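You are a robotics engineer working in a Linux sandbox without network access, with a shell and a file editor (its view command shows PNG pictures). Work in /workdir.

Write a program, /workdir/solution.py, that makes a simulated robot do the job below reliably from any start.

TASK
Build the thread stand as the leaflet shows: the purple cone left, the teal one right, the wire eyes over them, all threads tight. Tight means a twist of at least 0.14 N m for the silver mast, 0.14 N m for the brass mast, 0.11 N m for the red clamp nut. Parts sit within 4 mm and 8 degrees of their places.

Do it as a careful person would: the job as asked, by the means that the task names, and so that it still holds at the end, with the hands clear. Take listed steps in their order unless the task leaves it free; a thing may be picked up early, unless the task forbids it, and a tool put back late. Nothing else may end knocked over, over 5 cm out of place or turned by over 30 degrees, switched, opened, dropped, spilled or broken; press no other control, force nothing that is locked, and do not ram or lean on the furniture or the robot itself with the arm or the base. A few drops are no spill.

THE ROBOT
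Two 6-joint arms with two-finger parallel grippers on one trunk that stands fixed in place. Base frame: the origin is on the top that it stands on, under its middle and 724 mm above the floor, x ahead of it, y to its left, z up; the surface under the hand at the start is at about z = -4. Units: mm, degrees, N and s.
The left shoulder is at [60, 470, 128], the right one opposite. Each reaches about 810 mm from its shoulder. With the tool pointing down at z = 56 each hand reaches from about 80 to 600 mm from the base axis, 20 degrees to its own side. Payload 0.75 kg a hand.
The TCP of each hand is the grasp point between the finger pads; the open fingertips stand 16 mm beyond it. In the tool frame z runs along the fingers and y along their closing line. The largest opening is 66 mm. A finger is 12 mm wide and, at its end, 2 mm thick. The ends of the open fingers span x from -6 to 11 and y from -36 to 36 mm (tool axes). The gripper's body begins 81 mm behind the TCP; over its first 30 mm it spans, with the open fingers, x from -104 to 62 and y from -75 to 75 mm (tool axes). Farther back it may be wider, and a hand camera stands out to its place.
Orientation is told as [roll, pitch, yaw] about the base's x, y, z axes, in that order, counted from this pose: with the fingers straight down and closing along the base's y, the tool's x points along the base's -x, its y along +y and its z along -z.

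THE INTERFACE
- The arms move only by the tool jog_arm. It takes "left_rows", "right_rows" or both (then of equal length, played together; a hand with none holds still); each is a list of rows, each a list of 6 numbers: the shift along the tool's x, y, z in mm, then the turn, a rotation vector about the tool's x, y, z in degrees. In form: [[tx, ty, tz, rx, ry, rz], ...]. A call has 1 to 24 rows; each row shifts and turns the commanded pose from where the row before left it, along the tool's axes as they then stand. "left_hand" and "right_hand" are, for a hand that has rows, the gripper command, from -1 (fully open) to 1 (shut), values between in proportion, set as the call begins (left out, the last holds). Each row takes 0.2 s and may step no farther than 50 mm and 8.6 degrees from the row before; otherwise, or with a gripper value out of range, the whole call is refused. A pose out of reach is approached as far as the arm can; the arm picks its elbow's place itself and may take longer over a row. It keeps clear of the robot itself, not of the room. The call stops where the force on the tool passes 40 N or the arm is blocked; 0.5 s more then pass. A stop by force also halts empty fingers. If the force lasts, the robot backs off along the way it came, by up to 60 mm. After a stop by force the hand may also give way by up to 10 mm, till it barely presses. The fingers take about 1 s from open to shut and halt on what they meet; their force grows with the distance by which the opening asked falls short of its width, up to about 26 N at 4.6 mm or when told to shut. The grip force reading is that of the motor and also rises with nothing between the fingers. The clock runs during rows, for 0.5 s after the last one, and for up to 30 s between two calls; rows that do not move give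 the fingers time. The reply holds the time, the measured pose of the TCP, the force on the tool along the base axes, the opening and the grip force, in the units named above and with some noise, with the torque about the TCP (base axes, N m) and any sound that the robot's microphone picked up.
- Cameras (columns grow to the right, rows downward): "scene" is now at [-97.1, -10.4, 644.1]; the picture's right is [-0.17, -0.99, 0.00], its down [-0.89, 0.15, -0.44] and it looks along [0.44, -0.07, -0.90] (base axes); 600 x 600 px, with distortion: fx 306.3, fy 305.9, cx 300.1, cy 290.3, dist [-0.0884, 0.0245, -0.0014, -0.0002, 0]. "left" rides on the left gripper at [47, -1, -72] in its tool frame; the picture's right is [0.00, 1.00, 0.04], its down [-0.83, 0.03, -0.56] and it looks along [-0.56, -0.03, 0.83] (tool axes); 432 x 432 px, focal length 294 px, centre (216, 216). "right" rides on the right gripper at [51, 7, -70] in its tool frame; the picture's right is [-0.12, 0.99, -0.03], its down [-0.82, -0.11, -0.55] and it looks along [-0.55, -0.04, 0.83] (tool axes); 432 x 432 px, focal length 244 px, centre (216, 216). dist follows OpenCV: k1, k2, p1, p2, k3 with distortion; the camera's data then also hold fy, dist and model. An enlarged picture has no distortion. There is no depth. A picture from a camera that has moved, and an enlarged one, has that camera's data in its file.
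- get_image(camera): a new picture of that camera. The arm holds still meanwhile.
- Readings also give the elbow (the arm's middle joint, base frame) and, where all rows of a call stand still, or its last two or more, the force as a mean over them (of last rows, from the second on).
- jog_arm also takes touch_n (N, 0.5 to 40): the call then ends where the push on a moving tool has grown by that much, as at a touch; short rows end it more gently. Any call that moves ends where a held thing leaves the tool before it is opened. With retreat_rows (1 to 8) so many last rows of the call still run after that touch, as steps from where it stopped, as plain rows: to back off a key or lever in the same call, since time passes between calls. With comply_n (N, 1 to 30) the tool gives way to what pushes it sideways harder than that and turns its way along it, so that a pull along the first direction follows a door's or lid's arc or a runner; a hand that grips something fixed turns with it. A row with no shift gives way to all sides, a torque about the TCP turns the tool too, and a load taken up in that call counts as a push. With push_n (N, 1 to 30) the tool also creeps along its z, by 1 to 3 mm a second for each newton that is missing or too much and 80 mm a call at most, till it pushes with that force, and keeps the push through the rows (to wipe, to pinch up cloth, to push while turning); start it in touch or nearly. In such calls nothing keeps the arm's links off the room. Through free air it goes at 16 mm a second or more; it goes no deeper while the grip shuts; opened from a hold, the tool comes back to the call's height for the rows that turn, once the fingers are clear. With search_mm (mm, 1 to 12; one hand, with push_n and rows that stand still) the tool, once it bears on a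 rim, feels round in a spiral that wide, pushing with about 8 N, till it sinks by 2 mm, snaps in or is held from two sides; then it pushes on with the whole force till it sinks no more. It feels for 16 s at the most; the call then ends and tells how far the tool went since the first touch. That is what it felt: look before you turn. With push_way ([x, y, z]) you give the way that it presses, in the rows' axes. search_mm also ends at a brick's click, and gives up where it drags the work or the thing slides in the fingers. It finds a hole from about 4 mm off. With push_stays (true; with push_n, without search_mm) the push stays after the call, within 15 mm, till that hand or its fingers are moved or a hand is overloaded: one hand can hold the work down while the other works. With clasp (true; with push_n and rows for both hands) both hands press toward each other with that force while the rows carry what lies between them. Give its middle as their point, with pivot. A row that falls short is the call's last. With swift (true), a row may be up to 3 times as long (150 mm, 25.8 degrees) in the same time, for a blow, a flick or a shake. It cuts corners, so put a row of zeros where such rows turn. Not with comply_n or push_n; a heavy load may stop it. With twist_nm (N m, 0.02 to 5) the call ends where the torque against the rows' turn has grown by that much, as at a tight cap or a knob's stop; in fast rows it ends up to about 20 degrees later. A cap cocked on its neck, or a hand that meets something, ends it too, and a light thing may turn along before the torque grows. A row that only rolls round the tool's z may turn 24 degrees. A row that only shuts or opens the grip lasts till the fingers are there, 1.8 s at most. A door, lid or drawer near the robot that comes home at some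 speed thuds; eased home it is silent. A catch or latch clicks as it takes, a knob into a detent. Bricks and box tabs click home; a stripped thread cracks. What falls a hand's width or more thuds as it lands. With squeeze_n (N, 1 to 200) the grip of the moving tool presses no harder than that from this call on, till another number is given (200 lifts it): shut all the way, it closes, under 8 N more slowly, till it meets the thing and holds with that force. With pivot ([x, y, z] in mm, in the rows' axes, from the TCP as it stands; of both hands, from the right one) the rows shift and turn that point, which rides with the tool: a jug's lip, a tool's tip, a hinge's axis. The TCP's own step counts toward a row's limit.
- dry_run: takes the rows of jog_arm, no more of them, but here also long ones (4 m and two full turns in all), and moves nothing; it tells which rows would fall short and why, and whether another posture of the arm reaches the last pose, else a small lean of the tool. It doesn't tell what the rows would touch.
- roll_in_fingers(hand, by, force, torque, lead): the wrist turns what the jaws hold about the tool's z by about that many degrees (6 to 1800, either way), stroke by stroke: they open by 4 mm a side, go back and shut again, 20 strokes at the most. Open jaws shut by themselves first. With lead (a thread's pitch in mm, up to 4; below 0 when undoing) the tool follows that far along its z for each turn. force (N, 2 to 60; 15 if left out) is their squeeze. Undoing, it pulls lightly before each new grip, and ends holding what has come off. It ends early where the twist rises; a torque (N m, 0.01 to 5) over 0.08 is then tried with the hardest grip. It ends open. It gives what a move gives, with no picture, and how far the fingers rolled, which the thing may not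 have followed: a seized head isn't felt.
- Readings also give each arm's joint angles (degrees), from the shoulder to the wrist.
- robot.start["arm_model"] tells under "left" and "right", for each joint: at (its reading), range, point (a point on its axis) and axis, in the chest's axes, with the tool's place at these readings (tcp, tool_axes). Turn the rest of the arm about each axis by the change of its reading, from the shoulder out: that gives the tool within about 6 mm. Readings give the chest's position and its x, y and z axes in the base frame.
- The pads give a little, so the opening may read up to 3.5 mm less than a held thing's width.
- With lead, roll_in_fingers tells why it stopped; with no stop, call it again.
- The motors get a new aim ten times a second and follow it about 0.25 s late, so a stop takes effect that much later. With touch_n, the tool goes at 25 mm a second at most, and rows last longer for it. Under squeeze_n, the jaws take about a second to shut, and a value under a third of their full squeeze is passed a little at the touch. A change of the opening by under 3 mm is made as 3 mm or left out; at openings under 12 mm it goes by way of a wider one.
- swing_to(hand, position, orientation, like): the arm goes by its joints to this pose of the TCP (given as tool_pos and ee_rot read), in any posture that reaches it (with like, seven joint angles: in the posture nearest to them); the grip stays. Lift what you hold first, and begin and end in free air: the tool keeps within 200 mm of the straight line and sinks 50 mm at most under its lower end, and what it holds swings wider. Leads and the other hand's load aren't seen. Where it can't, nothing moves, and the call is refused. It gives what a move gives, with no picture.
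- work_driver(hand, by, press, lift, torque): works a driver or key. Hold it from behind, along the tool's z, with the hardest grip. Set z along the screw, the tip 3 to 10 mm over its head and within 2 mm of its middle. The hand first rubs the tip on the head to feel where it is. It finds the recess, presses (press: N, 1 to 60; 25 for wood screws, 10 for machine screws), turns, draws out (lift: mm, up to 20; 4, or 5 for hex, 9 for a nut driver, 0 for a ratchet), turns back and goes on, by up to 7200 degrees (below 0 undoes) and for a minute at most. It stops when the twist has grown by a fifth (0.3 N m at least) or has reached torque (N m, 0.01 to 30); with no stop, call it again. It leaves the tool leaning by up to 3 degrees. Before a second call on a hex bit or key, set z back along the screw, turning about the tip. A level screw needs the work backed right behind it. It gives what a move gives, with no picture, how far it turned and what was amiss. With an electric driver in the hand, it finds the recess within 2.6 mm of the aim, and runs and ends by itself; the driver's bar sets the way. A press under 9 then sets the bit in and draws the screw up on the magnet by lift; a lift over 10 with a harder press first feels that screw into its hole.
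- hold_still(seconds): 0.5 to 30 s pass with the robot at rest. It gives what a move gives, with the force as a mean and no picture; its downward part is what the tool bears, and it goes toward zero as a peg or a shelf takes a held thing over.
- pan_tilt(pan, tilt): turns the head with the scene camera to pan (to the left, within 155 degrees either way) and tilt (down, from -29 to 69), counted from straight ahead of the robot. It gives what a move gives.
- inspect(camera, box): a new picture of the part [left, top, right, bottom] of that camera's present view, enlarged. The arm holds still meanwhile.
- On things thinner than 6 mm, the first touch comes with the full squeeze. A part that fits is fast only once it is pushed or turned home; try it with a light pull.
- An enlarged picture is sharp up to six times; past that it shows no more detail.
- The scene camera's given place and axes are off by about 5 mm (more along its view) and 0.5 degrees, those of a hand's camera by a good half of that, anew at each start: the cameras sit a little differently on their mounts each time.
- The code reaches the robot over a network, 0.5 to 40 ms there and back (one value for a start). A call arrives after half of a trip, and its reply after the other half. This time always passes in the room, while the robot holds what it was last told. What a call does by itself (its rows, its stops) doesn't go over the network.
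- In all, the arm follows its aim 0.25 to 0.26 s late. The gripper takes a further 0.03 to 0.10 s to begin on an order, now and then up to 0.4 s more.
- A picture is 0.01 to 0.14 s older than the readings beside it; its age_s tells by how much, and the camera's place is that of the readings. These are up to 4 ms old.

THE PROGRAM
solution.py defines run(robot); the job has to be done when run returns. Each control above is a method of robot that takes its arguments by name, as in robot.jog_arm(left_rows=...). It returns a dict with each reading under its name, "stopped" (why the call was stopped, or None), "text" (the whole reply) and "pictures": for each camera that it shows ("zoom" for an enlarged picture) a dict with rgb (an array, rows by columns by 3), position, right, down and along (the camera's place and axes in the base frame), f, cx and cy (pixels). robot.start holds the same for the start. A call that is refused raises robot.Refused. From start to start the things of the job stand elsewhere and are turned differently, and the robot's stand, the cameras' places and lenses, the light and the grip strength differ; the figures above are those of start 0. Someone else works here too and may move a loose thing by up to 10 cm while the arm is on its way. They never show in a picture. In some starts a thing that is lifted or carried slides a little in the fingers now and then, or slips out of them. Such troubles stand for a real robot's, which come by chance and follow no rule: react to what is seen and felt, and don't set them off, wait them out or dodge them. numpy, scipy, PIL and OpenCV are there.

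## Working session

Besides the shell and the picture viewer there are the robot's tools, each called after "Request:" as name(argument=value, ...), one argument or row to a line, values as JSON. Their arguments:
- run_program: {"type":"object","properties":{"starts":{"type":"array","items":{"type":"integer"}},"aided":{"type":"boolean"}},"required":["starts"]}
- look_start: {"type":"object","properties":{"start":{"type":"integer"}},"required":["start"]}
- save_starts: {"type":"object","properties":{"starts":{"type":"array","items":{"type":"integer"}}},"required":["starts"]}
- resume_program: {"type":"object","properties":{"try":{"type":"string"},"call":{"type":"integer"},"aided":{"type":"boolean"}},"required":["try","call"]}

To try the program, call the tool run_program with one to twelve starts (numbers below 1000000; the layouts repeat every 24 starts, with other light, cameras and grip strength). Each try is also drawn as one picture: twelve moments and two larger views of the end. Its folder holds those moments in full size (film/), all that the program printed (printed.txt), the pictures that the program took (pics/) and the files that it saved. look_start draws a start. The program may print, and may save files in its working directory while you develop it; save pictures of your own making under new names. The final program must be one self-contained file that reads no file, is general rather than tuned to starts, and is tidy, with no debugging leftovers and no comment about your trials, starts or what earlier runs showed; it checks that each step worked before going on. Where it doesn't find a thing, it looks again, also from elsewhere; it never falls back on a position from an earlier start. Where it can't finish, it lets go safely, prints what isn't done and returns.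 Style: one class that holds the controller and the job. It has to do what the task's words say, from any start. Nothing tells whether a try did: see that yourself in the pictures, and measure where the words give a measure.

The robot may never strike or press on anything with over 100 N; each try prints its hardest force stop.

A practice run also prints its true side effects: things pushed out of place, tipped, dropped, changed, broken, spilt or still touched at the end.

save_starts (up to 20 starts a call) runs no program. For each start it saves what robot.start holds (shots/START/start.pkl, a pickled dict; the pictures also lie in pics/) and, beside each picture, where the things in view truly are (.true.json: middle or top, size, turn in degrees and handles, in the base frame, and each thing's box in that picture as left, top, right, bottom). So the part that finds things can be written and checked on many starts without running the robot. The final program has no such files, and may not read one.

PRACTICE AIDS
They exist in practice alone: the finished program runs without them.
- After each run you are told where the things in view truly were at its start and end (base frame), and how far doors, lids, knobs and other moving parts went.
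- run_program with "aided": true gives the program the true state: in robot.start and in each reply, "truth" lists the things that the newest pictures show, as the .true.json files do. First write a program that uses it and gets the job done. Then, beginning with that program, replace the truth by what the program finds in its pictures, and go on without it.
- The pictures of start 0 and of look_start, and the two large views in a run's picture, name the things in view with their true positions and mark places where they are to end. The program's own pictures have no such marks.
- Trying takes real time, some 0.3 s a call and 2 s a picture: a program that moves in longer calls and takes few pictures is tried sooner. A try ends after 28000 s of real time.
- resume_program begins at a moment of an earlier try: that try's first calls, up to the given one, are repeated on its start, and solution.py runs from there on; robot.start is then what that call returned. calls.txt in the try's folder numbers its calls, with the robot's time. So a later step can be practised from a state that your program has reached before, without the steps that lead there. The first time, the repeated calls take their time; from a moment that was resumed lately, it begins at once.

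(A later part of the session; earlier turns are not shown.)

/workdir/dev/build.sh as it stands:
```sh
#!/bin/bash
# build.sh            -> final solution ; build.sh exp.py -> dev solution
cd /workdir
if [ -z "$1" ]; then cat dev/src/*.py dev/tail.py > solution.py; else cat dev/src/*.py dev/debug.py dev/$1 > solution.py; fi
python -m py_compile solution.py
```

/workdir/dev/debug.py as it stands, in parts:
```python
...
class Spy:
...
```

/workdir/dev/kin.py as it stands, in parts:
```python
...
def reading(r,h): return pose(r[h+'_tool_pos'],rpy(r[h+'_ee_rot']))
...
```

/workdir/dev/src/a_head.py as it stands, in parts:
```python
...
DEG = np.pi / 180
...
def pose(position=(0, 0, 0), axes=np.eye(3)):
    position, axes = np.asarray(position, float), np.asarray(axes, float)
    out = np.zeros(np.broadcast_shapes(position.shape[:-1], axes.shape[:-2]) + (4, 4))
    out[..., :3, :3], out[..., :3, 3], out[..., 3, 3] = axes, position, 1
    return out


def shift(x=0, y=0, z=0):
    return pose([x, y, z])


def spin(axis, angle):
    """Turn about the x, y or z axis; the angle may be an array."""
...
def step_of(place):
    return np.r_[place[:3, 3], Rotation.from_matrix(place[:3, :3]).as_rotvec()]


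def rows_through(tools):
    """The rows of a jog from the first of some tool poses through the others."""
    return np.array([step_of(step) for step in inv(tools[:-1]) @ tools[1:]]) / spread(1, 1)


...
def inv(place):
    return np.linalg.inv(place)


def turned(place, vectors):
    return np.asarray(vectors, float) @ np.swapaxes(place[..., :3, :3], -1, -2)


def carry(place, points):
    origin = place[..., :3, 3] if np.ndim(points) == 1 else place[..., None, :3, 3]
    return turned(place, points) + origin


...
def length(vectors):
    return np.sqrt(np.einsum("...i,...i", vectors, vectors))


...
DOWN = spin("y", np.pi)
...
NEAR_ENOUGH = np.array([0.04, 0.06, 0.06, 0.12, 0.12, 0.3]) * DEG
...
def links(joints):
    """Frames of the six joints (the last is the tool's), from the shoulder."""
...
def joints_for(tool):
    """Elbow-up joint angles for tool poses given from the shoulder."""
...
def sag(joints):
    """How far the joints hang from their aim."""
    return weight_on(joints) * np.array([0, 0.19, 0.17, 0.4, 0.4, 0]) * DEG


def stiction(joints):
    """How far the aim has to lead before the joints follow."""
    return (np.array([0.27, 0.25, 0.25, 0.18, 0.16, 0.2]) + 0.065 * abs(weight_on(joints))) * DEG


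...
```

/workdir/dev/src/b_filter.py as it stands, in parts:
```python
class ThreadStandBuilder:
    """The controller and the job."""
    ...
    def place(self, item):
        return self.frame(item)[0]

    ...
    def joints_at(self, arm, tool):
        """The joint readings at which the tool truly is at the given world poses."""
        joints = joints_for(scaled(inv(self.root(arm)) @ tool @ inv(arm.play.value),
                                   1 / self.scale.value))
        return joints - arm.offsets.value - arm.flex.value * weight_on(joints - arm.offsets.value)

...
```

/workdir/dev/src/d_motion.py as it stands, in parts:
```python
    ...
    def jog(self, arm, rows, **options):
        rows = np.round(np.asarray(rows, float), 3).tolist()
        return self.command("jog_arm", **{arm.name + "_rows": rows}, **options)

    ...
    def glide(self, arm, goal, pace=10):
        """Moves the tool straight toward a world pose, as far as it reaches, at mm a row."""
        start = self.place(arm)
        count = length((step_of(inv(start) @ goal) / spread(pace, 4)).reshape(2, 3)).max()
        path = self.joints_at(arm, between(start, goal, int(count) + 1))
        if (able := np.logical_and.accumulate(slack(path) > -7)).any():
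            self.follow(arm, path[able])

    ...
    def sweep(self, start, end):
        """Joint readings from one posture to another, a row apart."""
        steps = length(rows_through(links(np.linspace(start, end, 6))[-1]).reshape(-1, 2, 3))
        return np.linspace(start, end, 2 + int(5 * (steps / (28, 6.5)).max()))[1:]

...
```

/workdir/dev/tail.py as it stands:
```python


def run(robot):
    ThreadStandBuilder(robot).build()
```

View /workdir/runs/029_start11/film/11_1076s.png

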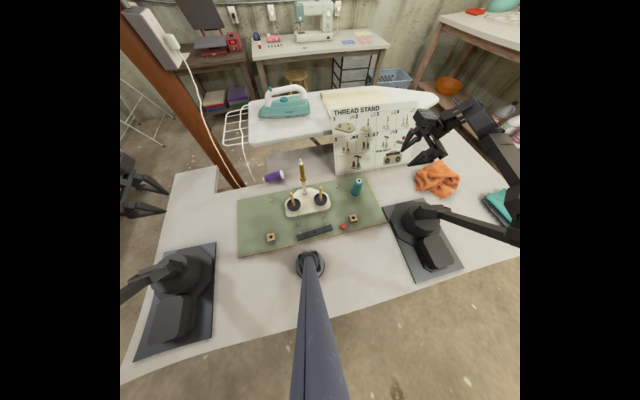

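```bash
cd /workdir/runs/029_start11; sed -n '/#596 find/,/== spindle #[67][6-9]/p' log.txt | cut -c1-190 | head -34; sed -n '640,660p' calls.txt | tr '\n' ';'; python -c "
from PIL import Image
import numpy as np,glob
fs=[f for f in sorted(glob.glob('look_06[0-6]*'))]; print(fs)
ims=[np.array(Image.open(f).resize((1050,350))) for f in fs[:3]]
Image.fromarray(np.vstack(ims)).save('/tmp/a.jpg')"
```

```text
!  #596 find spindle scene True 90% [-35.  18.   7.] lean 93 
+ plan spindle left tilt 96 cost 38.9
+ plan spindle left tilt 60 cost 25.1
  #604 look boa 80%/294 foo 66%/544 sil 68%/70 spi 90%/284 d1 bar 86%/633 | arms 0.4 0.0
  settle [9.3 9.3 9.2 9.1 9.1 9.1 9.1 9.1 9.  9.1 9. ]
!! #619 the fingers have missed the spindle ['mount', 'grasp']
== spindle #621 t=665 cpu=106
   #636 find guide bar scene True 94% [-77.   0.   6.] lean 0 was [-77.  -1.   6.]
   #643 find spindle scene True 91% [-37.  18.   6.] lean 89 was [-35.  18.   5.]
+ plan spindle right tilt 60 cost 50.6
  #650 look boa 81%/315 foo 68%/670 sil 75%/132 spi 89%/105 spi 93%/373 sau 81%/226 bar 88%/696 | arms 0.0 0.6
!  #654 jog_arm: stopped in row 2 (right hand): the force on the tool passed its limit at 42 N (the readings are from after the stop); the commanded pose is now the measured one
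  settle [7.3 6.8 6.3 6.4 7.3 7.3 7.5 7.3 7.3 7.3 7.3]
  #666 look spi 90%/291 boa 83%/331 foo 79%/733 sil 74%/138 spi 77%/98 sau 68%/81 con 82%/86 bar 80%/601 | arms 0.9 0.5
    spindle at [-46.8  22.6  36.1] tilt [ -7.  -56.9] in hand [-74.8   0.1  62.5] [49.2  0. ] F [ 0.1 -0.7 -3.5]
  #672 look spi 87%/237 boa 81%/338 foo 71%/389 sil 78%/166 bra 88%/303 sau 72%/119 sau 52%/129 con 89%/107 con 79%/73 bar 78%/87 | arms 0.4 0.4
    spindle at [ 3.4  1.9 42.1] tilt [-0.5 -0.8] in hand [-74.5  -0.1  62.3] [49.1  0.2] F [-0.4  1.   1. ]
  settle [21.5  9.7  7.1  4.6  3.4  2.5  2.6  3.2  3.2  3.   2.3]
  #685 look spi 91%/210 boa 90%/171 foo 82%/571 sil 81%/205 bra 86%/95 sau 90%/62 bar 87%/224 | arms 0.3 0.3
    spindle at [ 0.3  1.3 21.9] tilt [-0.  -0.1] in hand [-74.7   0.   62.3] [49.1  0.1] F [ 0.7  1.2 -0.4]
  settle [1.7 3.3 3.2 3.3 2.8 2.8 2.7 2.8 3.1 3.2 2.6]
  #698 look spi 92%/206 boa 91%/170 foo 81%/567 sil 84%/199 bra 89%/95 sau 87%/62 bar 88%/225 | arms 0.4 0.4
    spindle at [ 2.1 -0.4 22.1] tilt [ 0.  -0.2] in hand [-74.7   0.1  62.3] [49.1  0.1] F [ 0.2 -0.7  0.3]
  settle [2.4 5.7 4.8 2.5 2.8 2.  2.3 2.3 3.  2.3 2.4]
  #711 look spi 91%/205 boa 90%/169 foo 83%/569 sil 82%/203 bra 89%/95 sau 87%/62 bar 87%/224 | arms 0.4 0.6
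    spindle at [ 1.6  0.3 21.4] tilt [ 0.1 -0.1] in hand [-74.8   0.1  62.3] [49.1  0.1] F [ 0.9  3.9 -0.6]
  #724 look spi 91%/208 boa 90%/167 foo 82%/564 sil 81%/204 bra 88%/95 sau 87%/62 bar 87%/221 | arms 0.4 0.4
    spindle at [ 0.5 -0.1 20.3] tilt [ 0.4 -0.1] in hand [-74.8   0.1  62.3] [49.1  0.1] F [ 0.3  1.  -0.8]
  #728 look spi 93%/208 d1 boa 91%/160 foo 83%/572 sil 79%/209 bra 89%/93 spi 77%/61 bar 87%/222 | arms 0.4 0.5
    spindle at [ 0.6  1.8 16.8] tilt [ 0.9 -0.2] in hand [-76.1   0.4  60.5] [49.8 -0.1] F [-0.5 -0.1  4.5]
  #732 look boa 85%/369 foo 77%/464 sil 82%/200 bra 89%/229 spi 65%/61 sau 33%/75 con 91%/79 con 76%/98 bar 80%/137 | arms 0.5 0.2
  #735 look boa 84%/364 foo 75%/470 sil 81%/201 bra 88%/192 con 95%/62 con 72%/72 bar 80%/154 | arms 0.0 0.1
+ #735 FOOT [46.2 -0.5 -0.3]
  #748 look spi 94%/212 boa 92%/176 foo 81%/584 sil 85%/211 bra 90%/95 spi 79%/63 sau 90%/62 bar 86%/221 | arms 0.5 0.4
640 675.0 s inspect;641 677.1 s inspect;642 677.2 s inspect;643 677.3 s inspect;644 678.4 s dry_run;645 684.0 s jog_arm;646 685.5 s jog_arm;647 687.0 s jog_arm;648 687.0 s get_image;649 687.0 s inspect;650 687.1 s inspect;651 689.7 s jog_arm;652 690.6 s jog_arm;653 691.5 s jog_arm;654 692.5 s jog_arm;655 693.4 s jog_arm;656 694.3 s jog_arm;657 695.3 s jog_arm;658 696.2 s jog_arm;659 697.1 s jog_arm;660 698.0 s jog_arm;['look_0604.jpg', 'look_0650.jpg', 'look_0666.jpg']
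```

View /tmp/a.jpg

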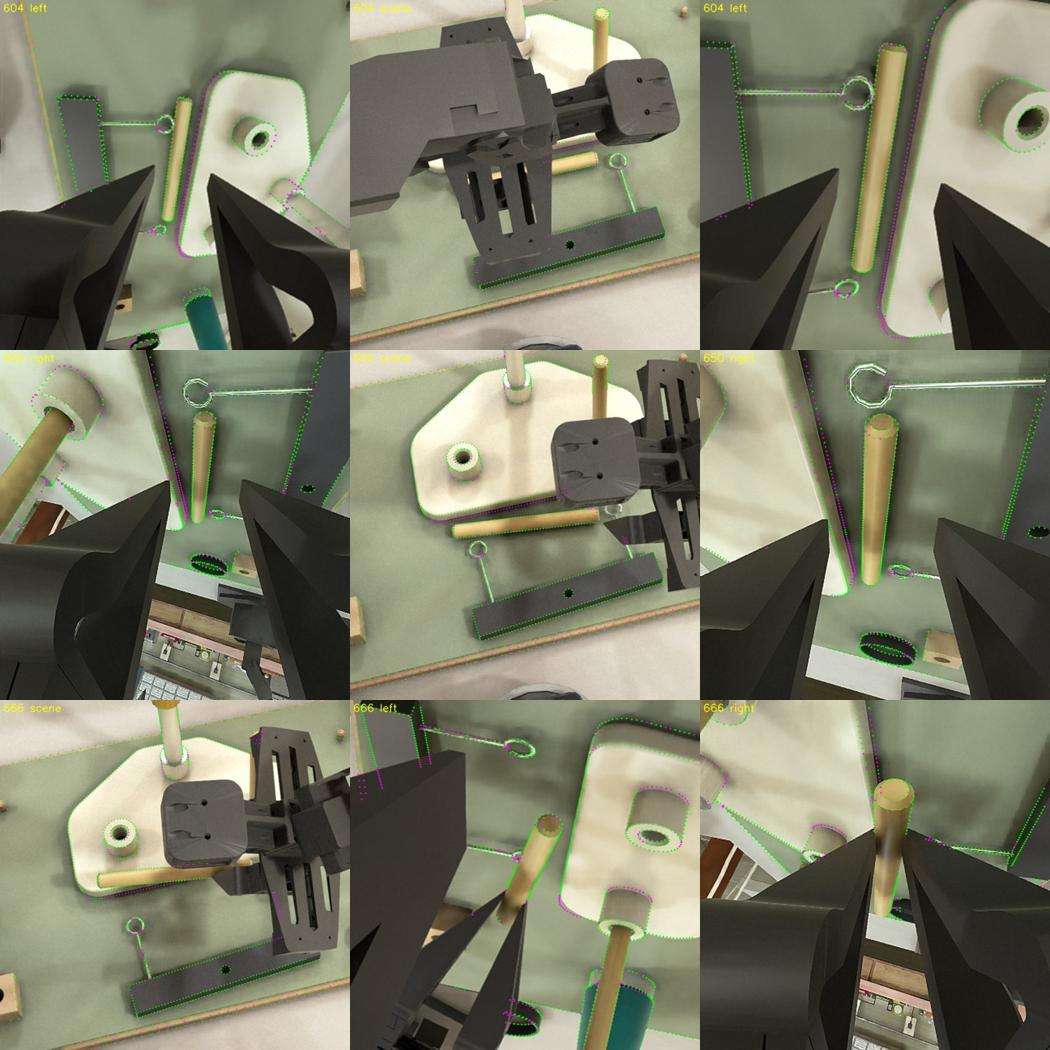

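```bash
cd /workdir; for d in runs/02[48]*; do echo "$d $(grep -c settle $d/log.txt) $(grep -o 'settle \[[^]]*\]' $d/log.txt | awk '{printf "%s ", $NF}' | tr -d ']') maxF $(grep -o ' F[0-9]*,' $d/log.txt | tr -d ' F,' | sort -n | tail -1)"; done; grep -h -o 'settle \[[^]]*\]' runs/028*/log.txt | head -30
```

```text
runs/024_start27 8 2.1 2.8 1.1 1.3 2.8 0.9 2.6   maxF 11
runs/024_start28 2 1.2 1.5  maxF 13
runs/024_start30 9 1.8 1.4 1.7 1.9 3.8 2.3 1.4 1.4 1.6  maxF 11
runs/024_start39 4  2.2  4.3  maxF 17
runs/028_start48 10 1.4 2.1 3.1 1.6 2.1 1.6 1.9 1.7 0.9 2.7  maxF 16
runs/028_start50 10 1.2 2.6 2.2 1.8 2.2 1.9 2.9 1.8 1.3 3.1  maxF 13
runs/028_start56 6 1.6 1.8 2.1  4.5 2.2  maxF 12
runs/028_start57 8 2.3 1.5 3.2 2.7 1.4 2.6 2.3 2.3  maxF 11
runs/028_start58 16 1.8 1.3 1.9 2.3 2.8 2.9 2.5 2.4 1.8 1.1 1.7 1.7 1.5 2.4 3.7 1.4  maxF 14
runs/028_start67 10 5.3 1.6 3.7 2.2  3.8 1.2 8.7 7.4 1.9  maxF 16
settle [15.4  7.9  5.2  4.4  3.7  2.6  2.4  1.6  1.9  1.7  1.4]
settle [12.2  4.7  3.2  2.2  2.4  2.6  3.5  2.3  1.8  2.7  2.1]
settle [3.  5.5 5.5 5.5 5.  4.1 2.6 1.5 1.6 1.4 3.1]
settle [2.9 2.1 2.2 1.7 1.6 2.7 1.5 1.5 1.4 1.  1.6]
settle [1.6 1.1 1.1 1.1 1.9 2.2 1.3 1.7 1.7 1.9 2.1]
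settle [4.4 3.4 1.6]
settle [14.   4.6  2.6  2.6  2.5  2.4  2.   2.4  2.3  2.3  1.9]
settle [9.3 1.3 1.2 1.2 1.2 1.5 1.  1.4 1.  1.4 1.7]
settle [11.3  3.1  2.9  2.6  2.6  2.2  1.8  1.2  1.7  1.6  0.9]
settle [1.1 1.9 0.9 0.8 0.8 0.9 0.9 0.9 1.8 2.3 2.7]
settle [2.4 6.6 6.2 2.1 1.3 1.5 1.3 1.3 1.4 1.4 1.2]
settle [1.5 1.5 1.5 1.6 1.5 1.4 1.7 0.8 3.1 3.1 2.6]
settle [2.5 1.5 1.3 1.9 1.4 1.3 1.3 1.2 1.5 1.5 2.2]
settle [2.1 1.9 1.8 0.9 0.9 1.9 2.1 1.2 2.6 1.2 1.8]
settle [3.  1.7 1.6 1.6 1.6 1.8 2.  3.  1.7 1.6 2.2]
settle [13.2  6.   4.2  2.9  3.   3.4  2.4  1.3  1.6  1.7  1.9]
settle [2.  1.1 1.8 2.  2.1 2.7 1.6 1.9 2.2 1.9 2.9]
settle [10.1  4.3  2.4  2.   1.3  1.8  2.   1.4  1.2  1.1  1.8]
settle [1.4 1.9 1.4 1.6 1.9 1.8 1.5 2.4 2.7 2.1 1.3]
settle [1.2 1.3 1.3 1.5 1.6 1.2 1.5 1.5 0.7 2.3 3.1]
settle [12.4  1.6  1.6  2.1  2.   1.1  2.3  2.2  2.2  2.   1.6]
settle [10.   3.2  3.6  2.6  1.   3.6  3.1  3.   1.2  3.1  1.8]
settle [1.7 1.  1.1 1.2 1.4 1.4 1.4 3.8 3.7 1.8 2.1]
settle [12.5  3.1  2.9  2.9  2.4  2.7  2.7  2.4  2.4  2.3  2. ]
settle [12.4  4.4  4.3  3.5  2.9  3.   2.1  2.2  1.7  1.7  4.5]
settle [16.9  2.   1.   3.2  1.2  0.9  1.   1.4  1.5  2.1  2.2]
settle [1.  6.  5.6 2.4 1.9 1.1 2.6 3.2 2.2 2.2 2.3]
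settle [2.  3.5 2.  2.  1.8 2.6 3.7 1.9 1.5 1.5 1.5]
settle [4.1 3.5 3.2 1.9 2.  2.  1.9 2.1 1.8 3.  3.2]
settle [13.3  4.   2.4  2.9  2.9  3.1  2.2  2.6  2.6  3.1  2.7]
```

```bash
cd /workdir; cat > dev/x9.py <<'E'
class C2(ThreadStandBuilder):
    first,inc,go,rest,rows=0.4,0.2,1.0,0.0,1
    def follow(self, arm, path, effort=1.0, **options):
        longest = np.array([49, 8.5])
        for piece in np.array_split(path, 1 + len(path) // 23):
            start=arm.joints
            aims, lead = [arm.joints - sag(arm.joints) + arm.lead], arm.lead
            for before, joints in zip([arm.joints, *piece], piece):
                most = effort * stiction(joints)
                lead = np.clip(lead + 40 * (joints - before), -most, most)
                aims.append(joints - sag(joints) + lead)
            rows = rows_through(links(np.array(aims + aims[-1:]*self.rows))[-1])
            self.jog(arm, rows, **options)
            arm.moved = (arm.joints-start)*np.sign(lead)>NEAR_ENOUGH if len(piece)==1 else abs(arm.joints-start)>NEAR_ENOUGH
            self.data.append((aims[-1]-aims[0],arm.joints-start,piece[-1]-arm.joints,stiction(start)))
            arm.lead = np.where(arm.moved, lead/np.maximum(effort,1e-3), sag(arm.joints) + aims[-1] - arm.joints)
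    def settle(self, arm, goal, within=1.0, tip=(0, 0, 10)):
        joints = self.joints_at(arm, goal)
        for count in range(10):
            error = inv(goal) @ self.place(arm)
            if length(turned(goal, carry(error, tip) - tip) * (1, 1, 0.6)) < within and length(step_of(error)[3:]) < within * DEG: break
            way = np.sign(joints - arm.joints) * (abs(joints - arm.joints) > NEAR_ENOUGH)
            fresh = np.where(arm.lead*way>0.9*stiction(arm.joints), self.go, self.first)
            effort = abs(way) * (fresh if count==0 else np.where((way == last)&~arm.moved, effort + self.inc, fresh)); last=way
            self.follow(arm, joints[None], effort)
def run(robot):
    R=Spy(robot); B=ThreadStandBuilder(R); B.data=[]; res={}
    for arm in B.arms:
        halfway = pose((230, arm.side * 380, 270), arm.reading[:3, :3])
        for joints in (joints_for(inv(arm.shoulder) @ halfway), arm.rest): B.follow(arm, B.sweep(arm.joints, joints))
    for arm,z in zip(B.arms,(250,200)):
        home=shift(300,0,z)@spin('z',-arm.side*60*DEG)@spin('y',-12*DEG)@DOWN
        B.follow(arm,B.sweep(arm.joints,B.joints_at(arm,home)))
        for name,cls,par in (('old',ThreadStandBuilder,{}),('new',C2,dict(first=.4,inc=.2,go=1.)),('new2',C2,dict(first=.6,inc=.15,go=.9))):
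            B.__class__=cls; B.__dict__.update(par); rng=np.random.default_rng(1)
            for k in range(5):
                g=pose(rng.normal(0,3,3))@home
                B.glide(arm,pose(rng.normal(0,30,3)*(1,1,0)+(0,0,40))@g); B.glide(arm,shift(z=13)@g)
                for i in range(3):
                    n=R.n; B.settle(arm,g,0.6,(0,0,40)); e=length((carry(B.place(arm),(0,0,40))-carry(g,(0,0,40)))*(1,1,.6))
                    res.setdefault((name,i>0),[]).append((R.n-n,e)); g=pose(rng.normal(0,0.8,3))@g
        B.__class__=ThreadStandBuilder; B.follow(arm,B.sweep(arm.joints,arm.rest))
    for k,v in res.items(): v=np.array(v); print(k,'iters %.1f err %.2f max %.1f fails %d/%d'%(*v.mean(0),v[:,1].max(),(v[:,1]>.6).sum(),len(v)))
    np.save('data.npy',np.array(B.data)/DEG)
E
dev/build.sh x9.py
```

```text
(no output)
```

Request:
run_program(
  starts=[58,11],
  aided=true,
)

```text
start 58: the program ran to its end; ended at 753 s after 739 calls; force stops 0; side effects: none; picture: runs/030_start58/film.png
truly, at the start (base frame, mm): thread guide bar middle [140.0, -131.0, 7.0], turned -88.0 degrees; wooden spindle middle [130.0, 85.0, 59.0], turned -163.0 degrees; cone saucer middle [352.0, 219.0, 3.0], turned 75.0 degrees; purple serger cone middle [230.0, 212.0, 51.0], turned -137.0 degrees; wooden spindle middle [165.0, -226.0, 59.0], turned 72.0 degrees; cone saucer middle [229.0, -311.0, 8.0], turned 116.0 degrees; teal serger cone middle [311.0, -446.0, 9.0], turned 2.0 degrees; silver mast middle [306.0, 120.0, 58.0], turned 173.0 degrees; brass mast middle [344.0, -180.0, 59.0], turned -105.0 degrees; red clamp nut middle [216.0, -246.0, 10.0], turned 150.0 degrees; leaflet middle [521.0, -432.0, 123.0], turned -84.0 degrees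; thread stand foot middle [275.0, -46.0, 18.0], turned -84.0 degrees; thread stand parts board middle [231.0, -51.0, 5.0], turned -84.0 degrees
truly, at the end (base frame, mm): thread guide bar middle [140.0, -131.0, 7.0], turned -88.0 degrees; wooden spindle middle [130.0, 85.0, 59.0], turned -163.0 degrees; cone saucer middle [352.0, 219.0, 3.0], turned 75.0 degrees; purple serger cone middle [230.0, 212.0, 51.0], turned -137.0 degrees; wooden spindle middle [165.0, -226.0, 59.0], turned 72.0 degrees; cone saucer middle [229.0, -311.0, 8.0], turned 116.0 degrees; teal serger cone middle [311.0, -446.0, 9.0], turned 2.0 degrees; silver mast middle [306.0, 120.0, 58.0], turned 173.0 degrees; brass mast middle [344.0, -180.0, 59.0], turned -105.0 degrees; red clamp nut middle [216.0, -246.0, 10.0], turned 150.0 degrees; leaflet middle [521.0, -432.0, 123.0], turned -84.0 degrees; orange t-shirt middle [321.0, -711.0, 16.0], its own corners (two of the hem, then the upper outer ends) [[339.0, -717.0, -9.0], [300.0, -662.0, -9.0], [274.0, -629.0, -5.0], [394.0, -777.0, -9.0]], the middle of its top edge [309.0, -597.0, -8.0], 24% lying open; thread stand foot middle [275.0, -46.0, 18.0], turned -84.0 degrees; thread stand parts board middle [231.0, -51.0, 5.0], turned -84.0 degrees
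truly, parts that move: iron heat dial turns from 0 (shut) to 270 (open) degrees: 0 at the start, 0 to 0 on the way, 0 at the end
('old', False) iters 8.6 err 0.94 max 1.6 fails 5/10
('old', True) iters 6.4 err 0.66 max 1.9 fails 6/20
('new', False) iters 9.5 err 1.35 max 3.2 fails 8/10
('new', True) iters 8.0 err 0.93 max 1.9 fails 11/20
('new2', False) iters 5.9 err 1.01 max 4.0 fails 3/10
('new2', True) iters 7.0 err 0.94 max 2.8 fails 8/20

start 11: the program ran to its end; ended at 733 s after 704 calls; force stops 0; side effects: none; picture: runs/030_start11/film.png
truly, at the start (base frame, mm): thread guide bar middle [145.0, -42.0, 10.0], turned 93.0 degrees; wooden spindle middle [133.0, 129.0, 64.0], turned -98.0 degrees; cone saucer middle [181.0, 181.0, 11.0], turned -48.0 degrees; purple serger cone middle [344.0, 197.0, 55.0], turned 67.0 degrees; wooden spindle middle [139.0, -211.0, 64.0], turned 125.0 degrees; cone saucer middle [184.0, -405.0, 0.0], turned -9.0 degrees; teal serger cone middle [259.0, -262.0, 55.0], turned 107.0 degrees; silver mast middle [297.0, 135.0, 62.0], turned 104.0 degrees; brass mast middle [286.0, -171.0, 63.0], turned 95.0 degrees; red clamp nut middle [114.0, -162.0, 13.0], turned -74.0 degrees; leaflet middle [478.0, -415.0, 126.0], turned -90.0 degrees; cream pillowcase middle [724.0, -416.0, 156.0], its own corners [[603.0, -234.0, 153.0], [603.0, -241.0, 155.0], [601.0, -240.0, 157.0], [610.0, -236.0, 157.0]], 28% lying open; orange t-shirt middle [255.0, -705.0, 19.0], its own corners (two of the hem, then the upper outer ends) [[273.0, -713.0, -6.0], [238.0, -655.0, -6.0], [215.0, -619.0, -2.0], [322.0, -776.0, -6.0]], the middle of its top edge [252.0, -590.0, -6.0], 24% lying open; ironing board middle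 [726.0, -320.0, -288.0], turned -89.0 degrees
truly, at the end (base frame, mm): thread guide bar middle [145.0, -42.0, 10.0], turned 93.0 degrees; wooden spindle middle [133.0, 129.0, 64.0], turned -98.0 degrees; cone saucer middle [181.0, 181.0, 11.0], turned -48.0 degrees; purple serger cone middle [344.0, 197.0, 55.0], turned 67.0 degrees; wooden spindle middle [139.0, -211.0, 64.0], turned 125.0 degrees; cone saucer middle [184.0, -405.0, 0.0], turned -9.0 degrees; teal serger cone middle [259.0, -262.0, 55.0], turned 107.0 degrees; silver mast middle [297.0, 135.0, 62.0], turned 104.0 degrees; brass mast middle [286.0, -171.0, 63.0], turned 95.0 degrees; red clamp nut middle [114.0, -162.0, 13.0], turned -74.0 degrees; leaflet middle [478.0, -415.0, 126.0], turned -90.0 degrees; orange t-shirt middle [255.0, -705.0, 19.0], its own corners (two of the hem, then the upper outer ends) [[273.0, -713.0, -6.0], [238.0, -655.0, -6.0], [215.0, -619.0, -2.0], [322.0, -776.0, -6.0]], the middle of its top edge [252.0, -590.0, -6.0], 24% lying open; thread stand foot middle [266.0, -39.0, 21.0], turned -89.0 degrees; thread stand parts board middle [221.0, -39.0, 8.0], turned -89.0 degrees
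truly, parts that move: iron heat dial turns from 0 (shut) to 270 (open) degrees: 0 at the start, 0 to 0 on the way, 0 at the end
('old', False) iters 7.4 err 0.59 max 1.6 fails 2/10
('old', True) iters 7.3 err 0.78 max 2.5 fails 8/20
('new', False) iters 4.8 err 0.77 max 1.8 fails 3/10
('new', True) iters 7.0 err 0.88 max 3.3 fails 9/20
('new2', False) iters 8.3 err 1.15 max 2.0 fails 6/10
('new2', True) iters 7.0 err 0.77 max 2.2 fails 8/20
```

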